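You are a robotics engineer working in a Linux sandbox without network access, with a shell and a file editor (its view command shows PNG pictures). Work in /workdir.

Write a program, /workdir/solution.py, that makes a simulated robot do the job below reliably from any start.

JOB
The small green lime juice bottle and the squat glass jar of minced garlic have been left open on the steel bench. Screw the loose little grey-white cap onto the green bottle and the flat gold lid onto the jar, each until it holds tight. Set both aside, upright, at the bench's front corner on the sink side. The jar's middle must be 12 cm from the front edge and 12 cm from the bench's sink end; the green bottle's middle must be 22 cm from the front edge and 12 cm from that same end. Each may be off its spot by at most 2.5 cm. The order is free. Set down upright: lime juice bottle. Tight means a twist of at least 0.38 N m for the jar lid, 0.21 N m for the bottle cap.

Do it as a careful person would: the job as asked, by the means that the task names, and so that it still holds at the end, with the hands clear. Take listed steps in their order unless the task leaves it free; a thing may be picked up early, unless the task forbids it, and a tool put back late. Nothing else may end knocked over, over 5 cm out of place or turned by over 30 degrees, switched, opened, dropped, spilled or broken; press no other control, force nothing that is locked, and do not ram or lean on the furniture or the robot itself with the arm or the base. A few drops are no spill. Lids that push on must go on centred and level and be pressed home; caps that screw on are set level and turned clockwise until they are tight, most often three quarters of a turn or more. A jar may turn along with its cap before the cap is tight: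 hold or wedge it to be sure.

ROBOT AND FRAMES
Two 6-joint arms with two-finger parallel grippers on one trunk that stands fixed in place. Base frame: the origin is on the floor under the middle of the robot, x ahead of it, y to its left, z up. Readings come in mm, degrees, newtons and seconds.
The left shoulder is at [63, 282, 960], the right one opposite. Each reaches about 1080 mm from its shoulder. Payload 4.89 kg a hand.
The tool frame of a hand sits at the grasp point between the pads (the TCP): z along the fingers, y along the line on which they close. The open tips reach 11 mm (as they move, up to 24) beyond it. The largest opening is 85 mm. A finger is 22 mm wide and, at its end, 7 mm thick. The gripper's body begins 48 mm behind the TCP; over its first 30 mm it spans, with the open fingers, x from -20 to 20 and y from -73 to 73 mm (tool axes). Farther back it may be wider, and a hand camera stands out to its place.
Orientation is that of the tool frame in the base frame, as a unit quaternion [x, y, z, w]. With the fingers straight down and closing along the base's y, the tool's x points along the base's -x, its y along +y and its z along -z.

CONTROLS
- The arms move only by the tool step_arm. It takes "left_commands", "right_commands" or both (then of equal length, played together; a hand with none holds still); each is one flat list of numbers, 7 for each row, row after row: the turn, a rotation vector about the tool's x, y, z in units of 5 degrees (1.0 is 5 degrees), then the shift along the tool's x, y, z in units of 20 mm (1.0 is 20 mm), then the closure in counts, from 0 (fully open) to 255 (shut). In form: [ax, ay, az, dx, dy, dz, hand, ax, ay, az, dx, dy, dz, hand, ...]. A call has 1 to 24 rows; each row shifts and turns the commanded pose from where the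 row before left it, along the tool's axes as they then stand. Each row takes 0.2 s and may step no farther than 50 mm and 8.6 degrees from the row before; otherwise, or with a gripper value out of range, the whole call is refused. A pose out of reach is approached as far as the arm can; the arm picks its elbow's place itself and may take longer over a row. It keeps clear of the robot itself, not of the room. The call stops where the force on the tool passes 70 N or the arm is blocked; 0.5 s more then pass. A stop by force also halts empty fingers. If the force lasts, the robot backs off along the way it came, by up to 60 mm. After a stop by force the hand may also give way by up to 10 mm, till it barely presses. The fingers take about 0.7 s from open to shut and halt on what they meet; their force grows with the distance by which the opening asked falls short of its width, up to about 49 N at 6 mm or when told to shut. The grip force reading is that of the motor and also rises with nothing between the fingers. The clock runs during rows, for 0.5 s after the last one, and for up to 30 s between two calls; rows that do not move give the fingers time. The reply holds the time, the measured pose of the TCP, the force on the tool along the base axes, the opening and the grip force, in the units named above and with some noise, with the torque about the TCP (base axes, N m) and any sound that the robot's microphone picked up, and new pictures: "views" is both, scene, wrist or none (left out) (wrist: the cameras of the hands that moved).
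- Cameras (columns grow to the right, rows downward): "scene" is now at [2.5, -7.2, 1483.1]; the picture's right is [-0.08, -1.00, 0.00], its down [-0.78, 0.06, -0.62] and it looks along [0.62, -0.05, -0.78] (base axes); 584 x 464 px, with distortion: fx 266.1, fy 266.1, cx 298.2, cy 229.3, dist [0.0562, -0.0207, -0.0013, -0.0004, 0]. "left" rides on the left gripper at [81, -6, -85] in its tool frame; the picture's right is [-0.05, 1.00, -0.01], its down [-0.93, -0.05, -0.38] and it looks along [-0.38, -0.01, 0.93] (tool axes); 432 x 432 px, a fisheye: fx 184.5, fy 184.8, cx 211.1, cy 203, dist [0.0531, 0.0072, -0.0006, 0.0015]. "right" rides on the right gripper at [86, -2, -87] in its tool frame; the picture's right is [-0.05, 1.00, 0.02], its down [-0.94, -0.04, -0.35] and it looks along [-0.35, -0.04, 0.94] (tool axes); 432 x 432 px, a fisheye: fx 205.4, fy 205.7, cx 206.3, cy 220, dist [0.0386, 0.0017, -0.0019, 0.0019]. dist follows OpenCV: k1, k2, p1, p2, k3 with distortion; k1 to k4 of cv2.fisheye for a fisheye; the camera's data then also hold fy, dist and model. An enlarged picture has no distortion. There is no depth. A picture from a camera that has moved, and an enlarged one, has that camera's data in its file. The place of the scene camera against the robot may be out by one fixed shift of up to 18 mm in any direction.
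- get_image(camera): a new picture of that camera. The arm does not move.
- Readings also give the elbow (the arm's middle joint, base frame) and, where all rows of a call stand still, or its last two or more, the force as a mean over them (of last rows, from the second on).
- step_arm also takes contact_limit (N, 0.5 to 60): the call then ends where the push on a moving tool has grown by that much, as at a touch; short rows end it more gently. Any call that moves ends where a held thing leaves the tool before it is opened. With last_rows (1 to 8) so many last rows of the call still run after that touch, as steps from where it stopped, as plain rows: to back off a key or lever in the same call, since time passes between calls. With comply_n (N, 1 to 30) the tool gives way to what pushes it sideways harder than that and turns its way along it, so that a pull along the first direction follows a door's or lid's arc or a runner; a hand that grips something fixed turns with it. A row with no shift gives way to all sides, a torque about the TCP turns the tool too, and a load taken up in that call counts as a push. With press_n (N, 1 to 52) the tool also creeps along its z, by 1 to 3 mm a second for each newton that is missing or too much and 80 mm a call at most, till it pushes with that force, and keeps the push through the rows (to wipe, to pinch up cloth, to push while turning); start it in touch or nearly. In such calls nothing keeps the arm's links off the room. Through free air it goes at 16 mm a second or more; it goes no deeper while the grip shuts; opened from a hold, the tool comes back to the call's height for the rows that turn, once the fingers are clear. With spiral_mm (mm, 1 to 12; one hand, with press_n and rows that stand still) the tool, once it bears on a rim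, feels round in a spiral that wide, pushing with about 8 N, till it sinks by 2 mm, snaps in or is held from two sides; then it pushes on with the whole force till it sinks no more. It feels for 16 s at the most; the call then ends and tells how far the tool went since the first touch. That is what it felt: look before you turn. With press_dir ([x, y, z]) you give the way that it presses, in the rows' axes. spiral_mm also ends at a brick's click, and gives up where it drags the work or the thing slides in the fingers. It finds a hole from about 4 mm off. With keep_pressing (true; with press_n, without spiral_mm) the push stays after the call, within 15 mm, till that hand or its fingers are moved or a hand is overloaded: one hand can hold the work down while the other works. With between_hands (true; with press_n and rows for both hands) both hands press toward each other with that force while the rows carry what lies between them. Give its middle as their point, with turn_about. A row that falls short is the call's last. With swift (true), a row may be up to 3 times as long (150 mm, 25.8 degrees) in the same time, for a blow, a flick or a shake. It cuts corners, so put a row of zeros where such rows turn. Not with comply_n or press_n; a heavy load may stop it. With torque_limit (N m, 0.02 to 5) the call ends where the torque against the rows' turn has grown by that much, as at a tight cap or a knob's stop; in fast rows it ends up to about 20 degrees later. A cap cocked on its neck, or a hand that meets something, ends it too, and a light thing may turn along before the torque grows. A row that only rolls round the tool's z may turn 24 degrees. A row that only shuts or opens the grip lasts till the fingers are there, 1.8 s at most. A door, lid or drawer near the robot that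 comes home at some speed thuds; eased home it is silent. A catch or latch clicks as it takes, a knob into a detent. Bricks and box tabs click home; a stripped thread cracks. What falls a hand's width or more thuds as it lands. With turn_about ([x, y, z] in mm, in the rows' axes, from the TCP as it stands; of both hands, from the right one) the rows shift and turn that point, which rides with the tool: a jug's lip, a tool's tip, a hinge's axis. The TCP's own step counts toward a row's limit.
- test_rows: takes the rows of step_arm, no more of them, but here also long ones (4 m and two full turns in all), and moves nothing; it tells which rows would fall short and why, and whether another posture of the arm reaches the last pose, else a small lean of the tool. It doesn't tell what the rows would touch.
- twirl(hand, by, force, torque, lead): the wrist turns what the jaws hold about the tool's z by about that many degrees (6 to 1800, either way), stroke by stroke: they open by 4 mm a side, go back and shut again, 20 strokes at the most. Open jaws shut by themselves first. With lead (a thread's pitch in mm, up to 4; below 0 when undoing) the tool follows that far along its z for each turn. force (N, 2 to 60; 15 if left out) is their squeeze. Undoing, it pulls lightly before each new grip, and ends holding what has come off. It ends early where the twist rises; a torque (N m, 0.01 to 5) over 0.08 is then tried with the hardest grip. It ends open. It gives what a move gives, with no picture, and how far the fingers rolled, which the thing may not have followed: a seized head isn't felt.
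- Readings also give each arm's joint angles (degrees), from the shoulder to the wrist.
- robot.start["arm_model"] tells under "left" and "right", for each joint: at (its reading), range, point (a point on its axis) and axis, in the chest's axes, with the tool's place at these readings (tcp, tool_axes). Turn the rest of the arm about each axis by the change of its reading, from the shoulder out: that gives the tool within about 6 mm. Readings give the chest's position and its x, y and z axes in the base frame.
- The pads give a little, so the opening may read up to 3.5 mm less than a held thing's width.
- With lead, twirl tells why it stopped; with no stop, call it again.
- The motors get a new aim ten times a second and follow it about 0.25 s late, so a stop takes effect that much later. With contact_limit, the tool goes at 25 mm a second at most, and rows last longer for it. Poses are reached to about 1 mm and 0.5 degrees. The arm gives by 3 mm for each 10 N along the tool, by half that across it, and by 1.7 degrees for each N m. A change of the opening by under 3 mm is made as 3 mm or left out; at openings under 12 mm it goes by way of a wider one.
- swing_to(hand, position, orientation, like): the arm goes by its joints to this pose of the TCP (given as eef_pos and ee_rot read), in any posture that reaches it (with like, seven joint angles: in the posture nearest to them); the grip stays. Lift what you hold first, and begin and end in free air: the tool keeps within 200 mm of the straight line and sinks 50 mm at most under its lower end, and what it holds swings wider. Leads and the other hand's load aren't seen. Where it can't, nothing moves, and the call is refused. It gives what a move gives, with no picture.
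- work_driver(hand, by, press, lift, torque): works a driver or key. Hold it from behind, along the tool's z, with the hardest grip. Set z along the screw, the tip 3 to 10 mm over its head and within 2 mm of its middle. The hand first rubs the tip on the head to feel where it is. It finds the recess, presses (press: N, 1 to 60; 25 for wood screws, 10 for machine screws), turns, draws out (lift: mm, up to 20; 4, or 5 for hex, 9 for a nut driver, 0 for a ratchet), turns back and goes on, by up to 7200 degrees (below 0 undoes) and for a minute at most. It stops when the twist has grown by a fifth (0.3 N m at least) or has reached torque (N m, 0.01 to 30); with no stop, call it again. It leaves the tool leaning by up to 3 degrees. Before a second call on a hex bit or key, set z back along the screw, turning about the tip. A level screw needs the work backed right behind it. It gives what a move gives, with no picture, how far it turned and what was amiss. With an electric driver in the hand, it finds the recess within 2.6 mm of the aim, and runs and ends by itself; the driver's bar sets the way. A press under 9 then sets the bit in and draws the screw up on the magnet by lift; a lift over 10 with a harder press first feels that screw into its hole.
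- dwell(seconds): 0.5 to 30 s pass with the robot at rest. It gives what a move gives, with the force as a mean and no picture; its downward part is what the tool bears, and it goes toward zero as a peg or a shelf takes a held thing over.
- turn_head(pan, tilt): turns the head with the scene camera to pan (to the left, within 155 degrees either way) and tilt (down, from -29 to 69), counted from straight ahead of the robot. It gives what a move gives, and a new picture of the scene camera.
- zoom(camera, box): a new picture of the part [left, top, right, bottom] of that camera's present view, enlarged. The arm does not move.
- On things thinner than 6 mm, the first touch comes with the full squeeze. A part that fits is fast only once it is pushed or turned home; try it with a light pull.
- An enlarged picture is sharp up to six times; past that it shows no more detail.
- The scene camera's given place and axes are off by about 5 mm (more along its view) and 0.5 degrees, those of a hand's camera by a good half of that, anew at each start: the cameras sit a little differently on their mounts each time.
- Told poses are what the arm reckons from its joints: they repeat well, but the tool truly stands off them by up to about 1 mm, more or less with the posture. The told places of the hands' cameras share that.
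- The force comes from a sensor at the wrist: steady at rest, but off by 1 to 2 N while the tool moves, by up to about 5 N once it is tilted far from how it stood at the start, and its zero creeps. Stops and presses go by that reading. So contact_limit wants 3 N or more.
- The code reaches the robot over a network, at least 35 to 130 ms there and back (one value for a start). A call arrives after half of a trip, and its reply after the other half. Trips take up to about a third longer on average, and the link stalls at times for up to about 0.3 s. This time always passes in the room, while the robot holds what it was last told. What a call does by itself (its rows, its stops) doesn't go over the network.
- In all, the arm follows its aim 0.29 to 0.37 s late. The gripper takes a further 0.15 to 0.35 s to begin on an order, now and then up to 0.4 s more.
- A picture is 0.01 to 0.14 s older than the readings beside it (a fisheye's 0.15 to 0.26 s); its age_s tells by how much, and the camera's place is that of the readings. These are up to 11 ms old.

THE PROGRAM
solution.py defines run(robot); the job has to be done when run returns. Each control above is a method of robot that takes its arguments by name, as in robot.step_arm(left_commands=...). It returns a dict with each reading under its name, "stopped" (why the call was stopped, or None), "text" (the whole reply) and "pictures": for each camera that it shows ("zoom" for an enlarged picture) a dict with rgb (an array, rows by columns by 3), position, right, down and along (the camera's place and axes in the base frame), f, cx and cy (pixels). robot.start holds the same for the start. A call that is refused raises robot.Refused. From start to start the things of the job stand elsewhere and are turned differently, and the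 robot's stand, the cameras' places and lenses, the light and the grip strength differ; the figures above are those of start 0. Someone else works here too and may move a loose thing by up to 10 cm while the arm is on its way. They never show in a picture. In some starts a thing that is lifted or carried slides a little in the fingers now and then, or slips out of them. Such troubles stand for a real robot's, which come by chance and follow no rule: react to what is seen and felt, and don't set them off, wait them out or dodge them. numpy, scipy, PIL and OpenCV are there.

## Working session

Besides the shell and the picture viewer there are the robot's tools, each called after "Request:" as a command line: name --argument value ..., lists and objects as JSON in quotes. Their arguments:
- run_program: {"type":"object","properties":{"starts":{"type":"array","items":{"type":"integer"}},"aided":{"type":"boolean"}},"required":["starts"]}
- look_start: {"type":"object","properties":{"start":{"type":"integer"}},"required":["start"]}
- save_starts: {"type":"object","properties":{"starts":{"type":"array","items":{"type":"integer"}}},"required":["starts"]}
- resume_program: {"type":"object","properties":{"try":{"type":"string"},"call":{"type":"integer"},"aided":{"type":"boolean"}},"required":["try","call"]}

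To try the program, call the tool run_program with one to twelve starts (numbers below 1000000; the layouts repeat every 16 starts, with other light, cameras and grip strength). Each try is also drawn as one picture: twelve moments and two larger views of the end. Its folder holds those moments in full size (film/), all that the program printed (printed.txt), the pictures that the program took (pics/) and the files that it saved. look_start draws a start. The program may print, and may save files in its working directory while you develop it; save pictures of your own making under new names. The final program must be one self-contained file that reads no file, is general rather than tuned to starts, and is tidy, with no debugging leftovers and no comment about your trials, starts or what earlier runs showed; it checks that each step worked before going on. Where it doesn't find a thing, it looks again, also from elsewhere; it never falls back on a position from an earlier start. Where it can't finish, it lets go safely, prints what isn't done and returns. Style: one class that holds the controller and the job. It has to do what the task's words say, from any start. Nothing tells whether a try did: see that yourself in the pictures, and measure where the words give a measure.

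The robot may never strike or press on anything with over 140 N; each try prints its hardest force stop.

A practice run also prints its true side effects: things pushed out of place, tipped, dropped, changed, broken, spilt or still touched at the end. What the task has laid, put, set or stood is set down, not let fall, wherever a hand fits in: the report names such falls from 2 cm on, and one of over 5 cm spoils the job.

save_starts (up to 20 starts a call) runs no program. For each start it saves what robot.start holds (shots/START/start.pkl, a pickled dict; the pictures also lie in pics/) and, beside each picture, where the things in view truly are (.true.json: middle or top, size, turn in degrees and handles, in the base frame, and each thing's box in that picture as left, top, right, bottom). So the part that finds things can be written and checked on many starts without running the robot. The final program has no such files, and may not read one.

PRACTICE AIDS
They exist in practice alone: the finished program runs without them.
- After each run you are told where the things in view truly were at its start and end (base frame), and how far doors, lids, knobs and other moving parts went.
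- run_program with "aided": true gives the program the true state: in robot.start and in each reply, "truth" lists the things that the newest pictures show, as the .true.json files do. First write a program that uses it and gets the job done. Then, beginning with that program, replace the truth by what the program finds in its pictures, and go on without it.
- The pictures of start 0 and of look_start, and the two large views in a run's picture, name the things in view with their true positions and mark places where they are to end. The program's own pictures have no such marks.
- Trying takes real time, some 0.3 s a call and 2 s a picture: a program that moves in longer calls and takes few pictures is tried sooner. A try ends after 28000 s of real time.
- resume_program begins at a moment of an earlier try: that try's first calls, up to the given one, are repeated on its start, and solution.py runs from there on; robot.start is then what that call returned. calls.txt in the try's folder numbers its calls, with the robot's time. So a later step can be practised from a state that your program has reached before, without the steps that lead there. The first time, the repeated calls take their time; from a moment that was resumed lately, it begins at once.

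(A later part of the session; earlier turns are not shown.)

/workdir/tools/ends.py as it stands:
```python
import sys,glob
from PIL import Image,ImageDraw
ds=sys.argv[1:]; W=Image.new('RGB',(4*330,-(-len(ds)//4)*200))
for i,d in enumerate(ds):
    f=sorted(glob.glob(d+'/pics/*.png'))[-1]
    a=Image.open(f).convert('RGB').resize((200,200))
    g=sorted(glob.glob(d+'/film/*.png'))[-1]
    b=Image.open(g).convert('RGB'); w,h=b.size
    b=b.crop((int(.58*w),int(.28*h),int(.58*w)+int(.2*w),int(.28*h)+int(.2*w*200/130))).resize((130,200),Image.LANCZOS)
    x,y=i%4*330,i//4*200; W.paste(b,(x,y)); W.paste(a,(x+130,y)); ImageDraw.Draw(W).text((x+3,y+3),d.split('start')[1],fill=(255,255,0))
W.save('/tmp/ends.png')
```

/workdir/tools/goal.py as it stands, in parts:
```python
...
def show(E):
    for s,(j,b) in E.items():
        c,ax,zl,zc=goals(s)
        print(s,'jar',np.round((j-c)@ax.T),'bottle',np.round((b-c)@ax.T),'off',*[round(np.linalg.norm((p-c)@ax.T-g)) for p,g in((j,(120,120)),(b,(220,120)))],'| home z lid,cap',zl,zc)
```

Request:
run_program --starts '[113,114,115,116,117,118,119,120,121,122,123,124]'

```text
start 113: the program ran to its end; ended at 662 s after 387 calls; force stops 0; side effects: none; picture: runs/039_start113/film.png
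truly, at the start (base frame, mm): lime juice bottle middle [689.0, 209.0, 915.0], turned -70.0 degrees; garlic jar middle [725.0, -49.0, 895.0], turned -120.0 degrees; packing bench top [965.0, 306.0, 873.0], turned -89.0 degrees; jar lid middle [700.0, -143.0, 878.0], turned -92.0 degrees; bottle cap middle [687.0, 307.0, 884.0], turned -130.0 degrees; stirring paddle middle [831.0, -44.0, 877.0], turned -64.0 degrees
truly, at the end (base frame, mm): lime juice bottle middle [780.0, -376.0, 915.0], turned -112.0 degrees; garlic jar middle [677.0, -378.0, 895.0], turned 161.0 degrees; packing bench top [965.0, 306.0, 873.0], turned -89.0 degrees; jar lid middle [677.0, -378.0, 915.0], turned 16.0 degrees
truly, parts that move: top supply cabinet drawer slides from 0 (shut) to 461 (open) mm: 0 at the start, 0 to 0 on the way, 0 at the end; second supply cabinet drawer slides from 0 (shut) to 461 (open) mm: 0 at the start, 0 to 0 on the way, 0 at the end; returned clamshell lid turns from 0 (shut) to 150 (open) degrees: -0 at the start, -0 to -0 on the way, -0 at the end; empty clamshell lid turns from 0 (shut) to 150 (open) degrees: -0 at the start, -0 to -0 on the way, -0 at the end
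The lid is tight at 0.75 N m.
Trouble: the cap slid in the fingers
The cap is tight at 0.40 N m.
Both are closed tight and set aside.

start 114: the program ran to its end; ended at 563 s after 350 calls; force stops 0; side effects: none; picture: runs/039_start114/film.png
truly, at the start (base frame, mm): lime juice bottle middle [763.0, 365.0, 926.0], turned -118.0 degrees; garlic jar middle [649.0, 216.0, 906.0], turned 104.0 degrees; packing bench top [920.0, 451.0, 884.0], turned -85.0 degrees; bottle cap middle [660.0, 424.0, 896.0], turned -83.0 degrees; jar lid middle [673.0, -15.0, 889.0], turned -43.0 degrees; strawberry middle [808.0, 532.0, 903.0], turned 58.0 degrees; returned clamshell lid middle [860.0, 520.0, 948.0], turned to -0.0 degrees (shut 0.0, open 150.0); strawberry middle [832.0, 556.0, 903.0], turned -123.0 degrees; mouldy strawberry middle [855.0, 490.0, 901.0], turned -126.0 degrees; returned clamshell middle [860.0, 520.0, 908.0], turned -32.0 degrees; strawberry middle [869.0, 544.0, 903.0], turned 58.0 degrees; strawberry middle [887.0, 481.0, 903.0], turned 57.0 degrees
truly, at the end (base frame, mm): lime juice bottle middle [777.0, -248.0, 926.0], turned -62.0 degrees; garlic jar middle [679.0, -256.0, 906.0], turned -12.0 degrees; packing bench top [920.0, 451.0, 884.0], turned -85.0 degrees
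truly, parts that move: returned clamshell lid turns from 0 (shut) to 150 (open) degrees: -0 at the start, -0 to -0 on the way, -0 at the end; top supply cabinet drawer slides from 0 (shut) to 465 (open) mm: 0 at the start, 0 to 0 on the way, 0 at the end; second supply cabinet drawer slides from 0 (shut) to 465 (open) mm: 0 at the start, 0 to 0 on the way, 0 at the end; empty clamshell lid turns from 0 (shut) to 150 (open) degrees: -0 at the start, -0 to -0 on the way, -0 at the end
The lid is tight at 0.76 N m.
The cap is tight at 0.34 N m.
Both are closed tight and set aside.

start 115: the program ran to its end; ended at 517 s after 309 calls; force stops 0; side effects: none; picture: runs/039_start115/film.png
truly, at the start (base frame, mm): lime juice bottle middle [607.0, 224.0, 929.0], turned -62.0 degrees; garlic jar middle [781.0, 153.0, 910.0], turned 129.0 degrees; packing bench top [974.0, 298.0, 886.0], turned -95.0 degrees; jar lid middle [668.0, -121.0, 891.0], turned -101.0 degrees; bottle cap middle [702.0, 316.0, 897.0], turned -37.0 degrees; stirring paddle middle [808.0, -74.0, 890.0], turned -109.0 degrees
truly, at the end (base frame, mm): lime juice bottle middle [705.0, -366.0, 929.0], turned -121.0 degrees; garlic jar middle [606.0, -357.0, 910.0], turned 31.0 degrees; packing bench top [974.0, 298.0, 886.0], turned -95.0 degrees; jar lid middle [606.0, -357.0, 932.0], turned 50.0 degrees; bottle cap middle [705.0, -366.0, 972.0], turned 83.0 degrees
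truly, parts that move: top supply cabinet drawer slides from 0 (shut) to 466 (open) mm: 0 at the start, 0 to 0 on the way, 0 at the end; second supply cabinet drawer slides from 0 (shut) to 466 (open) mm: 0 at the start, 0 to 0 on the way, 0 at the end; returned clamshell lid turns from 0 (shut) to 150 (open) degrees: -0 at the start, -0 to -0 on the way, -0 at the end; empty clamshell lid turns from 0 (shut) to 150 (open) degrees: -0 at the start, -0 to -0 on the way, -0 at the end
The lid is tight at 0.63 N m.
The cap is tight at 0.42 N m.
Both are closed tight and set aside.

start 116: the program ran to its end; ended at 615 s after 368 calls; force stops 0; side effects: none; picture: runs/039_start116/film.png
truly, at the start (base frame, mm): lime juice bottle middle [650.0, 271.0, 946.0], turned -173.0 degrees; garlic jar middle [584.0, 86.0, 927.0], turned 70.0 degrees; packing bench top [905.0, 356.0, 904.0], turned -89.0 degrees; bottle cap middle [620.0, 338.0, 915.0], turned -136.0 degrees; jar lid middle [623.0, -99.0, 909.0], turned -102.0 degrees; returned clamshell lid middle [835.0, 412.0, 969.0], turned to -0.0 degrees (shut 0.0, open 150.0); mouldy strawberry middle [815.0, 389.0, 921.0], turned -157.0 degrees; strawberry middle [796.0, 450.0, 923.0], turned 27.0 degrees; strawberry middle [838.0, 364.0, 923.0], turned 26.0 degrees
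truly, at the end (base frame, mm): lime juice bottle middle [705.0, -349.0, 946.0], turned -156.0 degrees; garlic jar middle [603.0, -352.0, 927.0], turned -56.0 degrees; packing bench top [905.0, 356.0, 904.0], turned -89.0 degrees; jar lid middle [603.0, -352.0, 949.0], turned 47.0 degrees; bottle cap middle [705.0, -349.0, 988.0], turned 85.0 degrees
truly, parts that move: returned clamshell lid turns from 0 (shut) to 150 (open) degrees: -0 at the start, -0 to -0 on the way, -0 at the end; top supply cabinet drawer slides from 0 (shut) to 475 (open) mm: 0 at the start, 0 to 0 on the way, 0 at the end; second supply cabinet drawer slides from 0 (shut) to 475 (open) mm: 0 at the start, 0 to 0 on the way, 0 at the end; empty clamshell lid turns from 0 (shut) to 150 (open) degrees: -0 at the start, -0 to -0 on the way, -0 at the end
The lid is tight at 0.78 N m.
The cap is tight at 0.40 N m.
Both are closed tight and set aside.

start 117: the program ran to its end; ended at 734 s after 420 calls; force stops 0; side effects: none; picture: runs/039_start117/film.png
truly, at the start (base frame, mm): lime juice bottle middle [677.0, 192.0, 908.0], turned -44.0 degrees; garlic jar middle [520.0, -19.0, 890.0], turned -65.0 degrees; packing bench top [899.0, 297.0, 867.0], turned -89.0 degrees; jar lid middle [638.0, -137.0, 872.0], turned -101.0 degrees; bottle cap middle [629.0, 288.0, 878.0], turned -30.0 degrees; stirring paddle middle [741.0, -45.0, 871.0], turned -93.0 degrees; watermelon middle [913.0, -188.0, 943.0], turned -89.0 degrees; sponge middle [896.0, -378.0, 882.0]; returned clamshell lid middle [849.0, 350.0, 931.0], turned to -0.0 degrees (shut 0.0, open 150.0); mouldy strawberry middle [832.0, 325.0, 883.0], turned -152.0 degrees; strawberry middle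 [857.0, 304.0, 885.0], turned 31.0 degrees; strawberry middle [807.0, 383.0, 885.0], turned 33.0 degrees; returned clamshell middle [849.0, 350.0, 891.0], turned -57.0 degrees
truly, at the end (base frame, mm): lime juice bottle middle [706.0, -379.0, 908.0], turned -125.0 degrees; garlic jar middle [607.0, -381.0, 890.0], turned 142.0 degrees; packing bench top [899.0, 297.0, 867.0], turned -89.0 degrees; jar lid middle [607.0, -381.0, 911.0], turned -77.0 degrees; bottle cap middle [706.0, -379.0, 949.0], turned 69.0 degrees
truly, parts that move: returned clamshell lid turns from 0 (shut) to 150 (open) degrees: -0 at the start, -0 to -0 on the way, -0 at the end; top supply cabinet drawer slides from 0 (shut) to 460 (open) mm: 0 at the start, 0 to 0 on the way, 0 at the end; second supply cabinet drawer slides from 0 (shut) to 460 (open) mm: 0 at the start, 0 to 0 on the way, 0 at the end; empty clamshell lid turns from 0 (shut) to 150 (open) degrees: -0 at the start, -0 to -0 on the way, -0 at the end
Trouble: the lid slid in the fingers
Trouble: the lid slid in the fingers
The lid is tight at 0.61 N m.
Trouble: the jar slipped out of the fingers
The cap is tight at 0.34 N m.
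Trouble: the bottle slid in the fingers
Both are closed tight and set aside.

start 118: the program ran to its end; ended at 568 s after 329 calls; force stops 0; side effects: none; picture: runs/039_start118/film.png
truly, at the start (base frame, mm): lime juice bottle middle [748.0, 367.0, 971.0], turned 105.0 degrees; garlic jar middle [745.0, 246.0, 952.0], turned 161.0 degrees; packing bench top [944.0, 442.0, 927.0], turned -84.0 degrees; bottle cap middle [656.0, 418.0, 938.0], turned -30.0 degrees
truly, at the end (base frame, mm): lime juice bottle middle [801.0, -302.0, 971.0], turned 124.0 degrees; garlic jar middle [702.0, -313.0, 952.0], turned 66.0 degrees; packing bench top [944.0, 442.0, 927.0], turned -84.0 degrees; jar lid middle [702.0, -313.0, 975.0], turned 120.0 degrees
truly, parts that move: top supply cabinet drawer slides from 0 (shut) to 489 (open) mm: 0 at the start, 0 to 0 on the way, 0 at the end; second supply cabinet drawer slides from 0 (shut) to 489 (open) mm: 0 at the start, 0 to 0 on the way, 0 at the end; returned clamshell lid turns from 0 (shut) to 150 (open) degrees: -0 at the start, -0 to -0 on the way, -0 at the end; empty clamshell lid turns from 0 (shut) to 150 (open) degrees: -0 at the start, -0 to -0 on the way, -0 at the end
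The lid is tight at 0.71 N m.
The cap is tight at 0.47 N m.
Both are closed tight and set aside.

start 119: the program ran to its end; ended at 509 s after 306 calls; force stops 0; side effects: none; picture: runs/039_start119/film.png
truly, at the start (base frame, mm): lime juice bottle middle [600.0, 180.0, 933.0], turned 125.0 degrees; garlic jar middle [735.0, 131.0, 915.0], turned 90.0 degrees; packing bench top [973.0, 408.0, 891.0], turned -88.0 degrees; jar lid middle [721.0, -64.0, 897.0], turned -97.0 degrees; bottle cap middle [698.0, 388.0, 902.0], turned -58.0 degrees
truly, at the end (base frame, mm): lime juice bottle middle [790.0, -299.0, 933.0], turned 104.0 degrees; garlic jar middle [692.0, -303.0, 915.0], turned -4.0 degrees; packing bench top [973.0, 408.0, 891.0], turned -88.0 degrees; jar lid middle [692.0, -303.0, 937.0], turned 82.0 degrees
truly, parts that move: top supply cabinet drawer slides from 0 (shut) to 475 (open) mm: 0 at the start, 0 to 0 on the way, 0 at the end; second supply cabinet drawer slides from 0 (shut) to 475 (open) mm: 0 at the start, 0 to 0 on the way, 0 at the end; returned clamshell lid turns from 0 (shut) to 150 (open) degrees: -0 at the start, -0 to -0 on the way, -0 at the end; empty clamshell lid turns from 0 (shut) to 150 (open) degrees: -0 at the start, -0 to -0 on the way, -0 at the end
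The lid is tight at 0.68 N m.
The cap is tight at 0.38 N m.
Both are closed tight and set aside.

start 120: the program ran to its end; ended at 561 s after 335 calls; force stops 0; side effects: none; picture: runs/039_start120/film.png
truly, at the start (base frame, mm): lime juice bottle middle [548.0, 206.0, 953.0], turned 89.0 degrees; garlic jar middle [663.0, 156.0, 933.0], turned 49.0 degrees; packing bench top [961.0, 336.0, 909.0], turned -92.0 degrees; bottle cap middle [679.0, 333.0, 921.0], turned -82.0 degrees; jar lid middle [654.0, -107.0, 914.0], turned -37.0 degrees; strawberry middle [876.0, 332.0, 928.0], turned -32.0 degrees; returned clamshell lid middle [915.0, 360.0, 976.0], turned to -0.0 degrees (shut 0.0, open 150.0); mouldy strawberry middle [884.0, 364.0, 926.0], turned 145.0 degrees; stirring paddle middle [787.0, 7.0, 913.0], turned -41.0 degrees
truly, at the end (base frame, mm): lime juice bottle middle [723.0, -354.0, 953.0], turned 45.0 degrees; garlic jar middle [622.0, -351.0, 933.0], turned -178.0 degrees; packing bench top [961.0, 336.0, 909.0], turned -92.0 degrees; jar lid middle [622.0, -351.0, 956.0], turned -67.0 degrees; bottle cap middle [723.0, -354.0, 997.0], turned 58.0 degrees
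truly, parts that move: returned clamshell lid turns from 0 (shut) to 150 (open) degrees: -0 at the start, -0 to -0 on the way, -0 at the end; top supply cabinet drawer slides from 0 (shut) to 475 (open) mm: 0 at the start, 0 to 0 on the way, 0 at the end; second supply cabinet drawer slides from 0 (shut) to 475 (open) mm: 0 at the start, 0 to 0 on the way, 0 at the end; empty clamshell lid turns from 0 (shut) to 150 (open) degrees: -0 at the start, -0 to -0 on the way, -0 at the end
Trouble: the fingers felt nothing
The lid is tight at 0.61 N m.
The cap is tight at 0.51 N m.
Both are closed tight and set aside.

start 121: the program ran to its end; ended at 570 s after 336 calls; force stops 0; side effects: none; picture: runs/039_start121/film.png
truly, at the start (base frame, mm): lime juice bottle middle [810.0, 244.0, 964.0], turned 147.0 degrees; garlic jar middle [685.0, 189.0, 942.0], turned -174.0 degrees; packing bench top [978.0, 410.0, 918.0], turned -88.0 degrees
truly, at the end (base frame, mm): lime juice bottle middle [783.0, -324.0, 964.0], turned 139.0 degrees; garlic jar middle [683.0, -327.0, 942.0], turned 107.0 degrees; packing bench top [978.0, 410.0, 918.0], turned -88.0 degrees; jar lid middle [683.0, -327.0, 965.0], turned 65.0 degrees; bottle cap middle [783.0, -324.0, 1008.0], turned 65.0 degrees
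truly, parts that move: top supply cabinet drawer slides from 0 (shut) to 489 (open) mm: 0 at the start, 0 to 0 on the way, 0 at the end; second supply cabinet drawer slides from 0 (shut) to 489 (open) mm: 0 at the start, 0 to 0 on the way, 0 at the end; returned clamshell lid turns from 0 (shut) to 150 (open) degrees: -0 at the start, -0 to -0 on the way, -0 at the end; empty clamshell lid turns from 0 (shut) to 150 (open) degrees: -0 at the start, -0 to -0 on the way, -0 at the end
The lid is tight at 0.88 N m.
The cap is tight at 0.56 N m.
Both are closed tight and set aside.

start 122: the program ran to its end; ended at 537 s after 330 calls; force stops 0; side effects: none; picture: runs/039_start122/film.png
truly, at the start (base frame, mm): lime juice bottle middle [757.0, 385.0, 941.0], turned 136.0 degrees; garlic jar middle [757.0, 262.0, 921.0], turned -122.0 degrees; bottle cap middle [666.0, 440.0, 909.0], turned -44.0 degrees
truly, at the end (base frame, mm): lime juice bottle middle [781.0, -252.0, 941.0], turned -160.0 degrees; garlic jar middle [682.0, -260.0, 921.0], turned 167.0 degrees; packing bench top [937.0, 461.0, 897.0], turned -85.0 degrees; jar lid middle [682.0, -260.0, 943.0], turned -161.0 degrees
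truly, parts that move: top supply cabinet drawer slides from 0 (shut) to 475 (open) mm: 0 at the start, 0 to 0 on the way, 0 at the end; second supply cabinet drawer slides from 0 (shut) to 475 (open) mm: 0 at the start, 0 to 0 on the way, 0 at the end; returned clamshell lid turns from 0 (shut) to 150 (open) degrees: -0 at the start, -0 to -0 on the way, -0 at the end; empty clamshell lid turns from 0 (shut) to 150 (open) degrees: -0 at the start, -0 to -0 on the way, -0 at the end
The lid is tight at 0.62 N m.
The cap is tight at 0.51 N m.
Both are closed tight and set aside.

start 123: the program ran to its end; ended at 545 s after 324 calls; force stops 0; side effects: none; picture: runs/039_start123/film.png
truly, at the start (base frame, mm): lime juice bottle middle [860.0, 235.0, 962.0], turned -46.0 degrees; garlic jar middle [786.0, -19.0, 942.0], turned -46.0 degrees; bottle cap middle [717.0, 333.0, 929.0], turned -91.0 degrees; jar lid middle [709.0, -110.0, 923.0], turned -104.0 degrees
truly, at the end (base frame, mm): lime juice bottle middle [776.0, -379.0, 962.0], turned -62.0 degrees; garlic jar middle [675.0, -378.0, 942.0], turned -114.0 degrees; packing bench top [1008.0, 339.0, 917.0], turned -91.0 degrees; jar lid middle [675.0, -378.0, 965.0], turned -9.0 degrees; bottle cap middle [776.0, -379.0, 1007.0], turned 87.0 degrees
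truly, parts that move: top supply cabinet drawer slides from 0 (shut) to 487 (open) mm: 0 at the start, 0 to 0 on the way, 0 at the end; second supply cabinet drawer slides from 0 (shut) to 487 (open) mm: 0 at the start, 0 to 0 on the way, 0 at the end; returned clamshell lid turns from 0 (shut) to 150 (open) degrees: -0 at the start, -0 to -0 on the way, -0 at the end; empty clamshell lid turns from 0 (shut) to 150 (open) degrees: -0 at the start, -0 to -0 on the way, -0 at the end
The lid is tight at 0.70 N m.
The cap is tight at 0.49 N m.
Both are closed tight and set aside.

start 124: the program ran to its end; ended at 544 s after 308 calls; force stops 0; side effects: none; picture: runs/039_start124/film.png
truly, at the start (base frame, mm): lime juice bottle middle [670.0, 157.0, 979.0], turned 114.0 degrees; garlic jar middle [736.0, 20.0, 962.0], turned 174.0 degrees; packing bench top [976.0, 399.0, 937.0], turned -87.0 degrees
truly, at the end (base frame, mm): lime juice bottle middle [791.0, -339.0, 979.0], turned 96.0 degrees; garlic jar middle [690.0, -344.0, 962.0], turned 94.0 degrees; packing bench top [976.0, 399.0, 937.0], turned -87.0 degrees; jar lid middle [690.0, -344.0, 986.0], turned 48.0 degrees; bottle cap middle [791.0, -339.0, 1021.0], turned 41.0 degrees
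truly, parts that move: top supply cabinet drawer slides from 0 (shut) to 490 (open) mm: 0 at the start, 0 to 0 on the way, 0 at the end; second supply cabinet drawer slides from 0 (shut) to 490 (open) mm: 0 at the start, 0 to 0 on the way, 0 at the end; returned clamshell lid turns from 0 (shut) to 150 (open) degrees: -0 at the start, -0 to -0 on the way, -0 at the end; empty clamshell lid turns from 0 (shut) to 150 (open) degrees: -0 at the start, -0 to -0 on the way, -0 at the end
The lid is tight at 0.73 N m.
The cap is tight at 0.43 N m.
Both are closed tight and set aside.
```

```bash
cd /workdir && cmp core.py solution.py && echo same && PYTHONPATH=tools python3 -c "from goal import *; show({113:((677,-378),(780,-376)),114:((679,-256),(777,-248)),115:((606,-357),(705,-366)),116:((603,-352),(705,-349)),117:((607,-381),(706,-379)),118:((702,-313),(801,-302)),119:((692,-303),(790,-299)),120:((622,-351),(723,-354)),121:((683,-327),(783,-324)),122:((682,-260),(781,-252)),123:((675,-378),(776,-379)),124:((690,-344),(791,-339))})"; python3 tools/ends.py runs/039_start*; ls runs | tail -15
```

```text
same
113 jar [118. 117.] bottle [221. 117.] off 4 3 | home z lid,cap 915.0 957.0
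114 jar [119. 119.] bottle [218. 119.] off 1 3 | home z lid,cap 927.0 968.0
115 jar [112. 120.] bottle [212. 120.] off 8 8 | home z lid,cap 932.0 972.0
116 jar [116. 117.] bottle [218. 119.] off 5 3 | home z lid,cap 949.0 988.0
117 jar [113. 121.] bottle [212. 121.] off 7 8 | home z lid,cap 911.0 949.0
118 jar [123. 118.] bottle [223. 119.] off 4 3 | home z lid,cap 975.0 1015.0
119 jar [124. 119.] bottle [222. 120.] off 4 2 | home z lid,cap 937.0 973.0
120 jar [115. 122.] bottle [216. 122.] off 5 4 | home z lid,cap 955.0 997.0
121 jar [123. 118.] bottle [223. 118.] off 3 3 | home z lid,cap 965.0 1008.0
122 jar [125. 120.] bottle [225. 121.] off 5 5 | home z lid,cap 943.0 985.0
123 jar [120. 117.] bottle [221. 118.] off 3 2 | home z lid,cap 965.0 1007.0
124 jar [119. 119.] bottle [220. 118.] off 2 2 | home z lid,cap 986.0 1021.0
038_start10
038_start108
038_start53
039_start113
039_start114
039_start115
039_start116
039_start117
039_start118
039_start119
039_start120
039_start121
039_start122
039_start123
039_start124
```

View /tmp/ends.png

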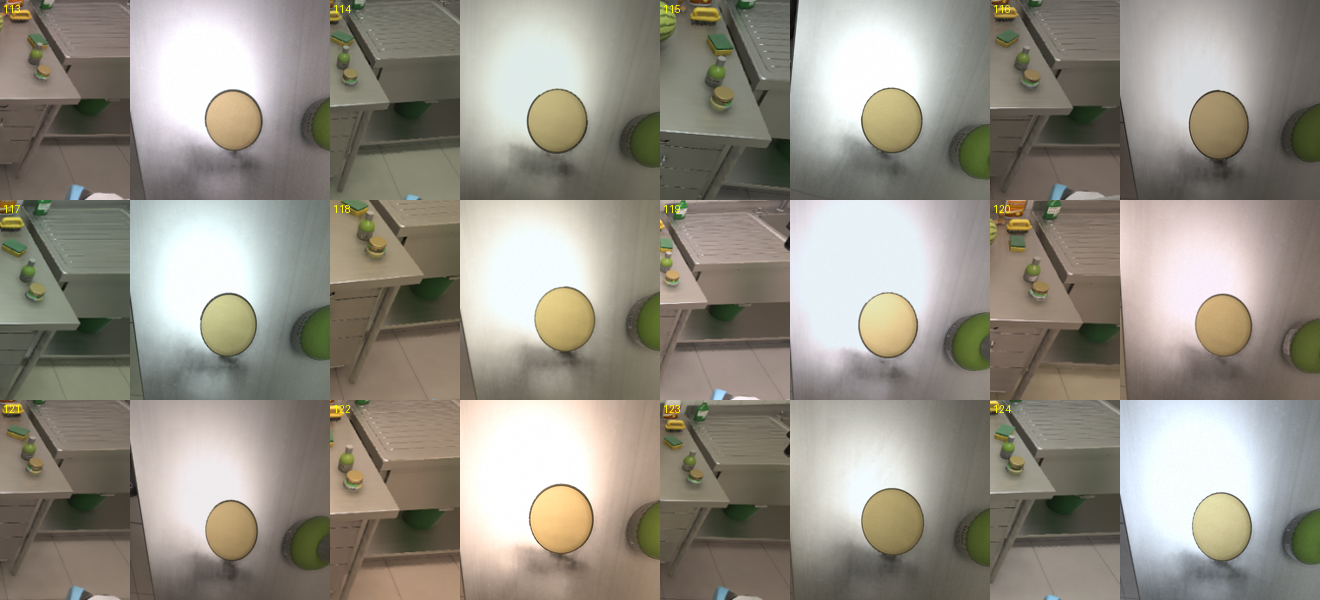

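```bash
cd /workdir && for s in 113 117 120; do echo "== $s"; cat runs/039_start$s/printed.txt; done; python3 -m py_compile solution.py && echo compiles; grep -nE "open\(|truth|pickle|imwrite|\.save\(" solution.py
```

```text
== 113
The lid is tight at 0.75 N m.
Trouble: the cap slid in the fingers
The cap is tight at 0.40 N m.
Both are closed tight and set aside.
== 117
Trouble: the lid slid in the fingers
Trouble: the lid slid in the fingers
The lid is tight at 0.61 N m.
Trouble: the jar slipped out of the fingers
The cap is tight at 0.34 N m.
Trouble: the bottle slid in the fingers
Both are closed tight and set aside.
== 120
Trouble: the fingers felt nothing
The lid is tight at 0.61 N m.
The cap is tight at 0.51 N m.
Both are closed tight and set aside.
compiles
```

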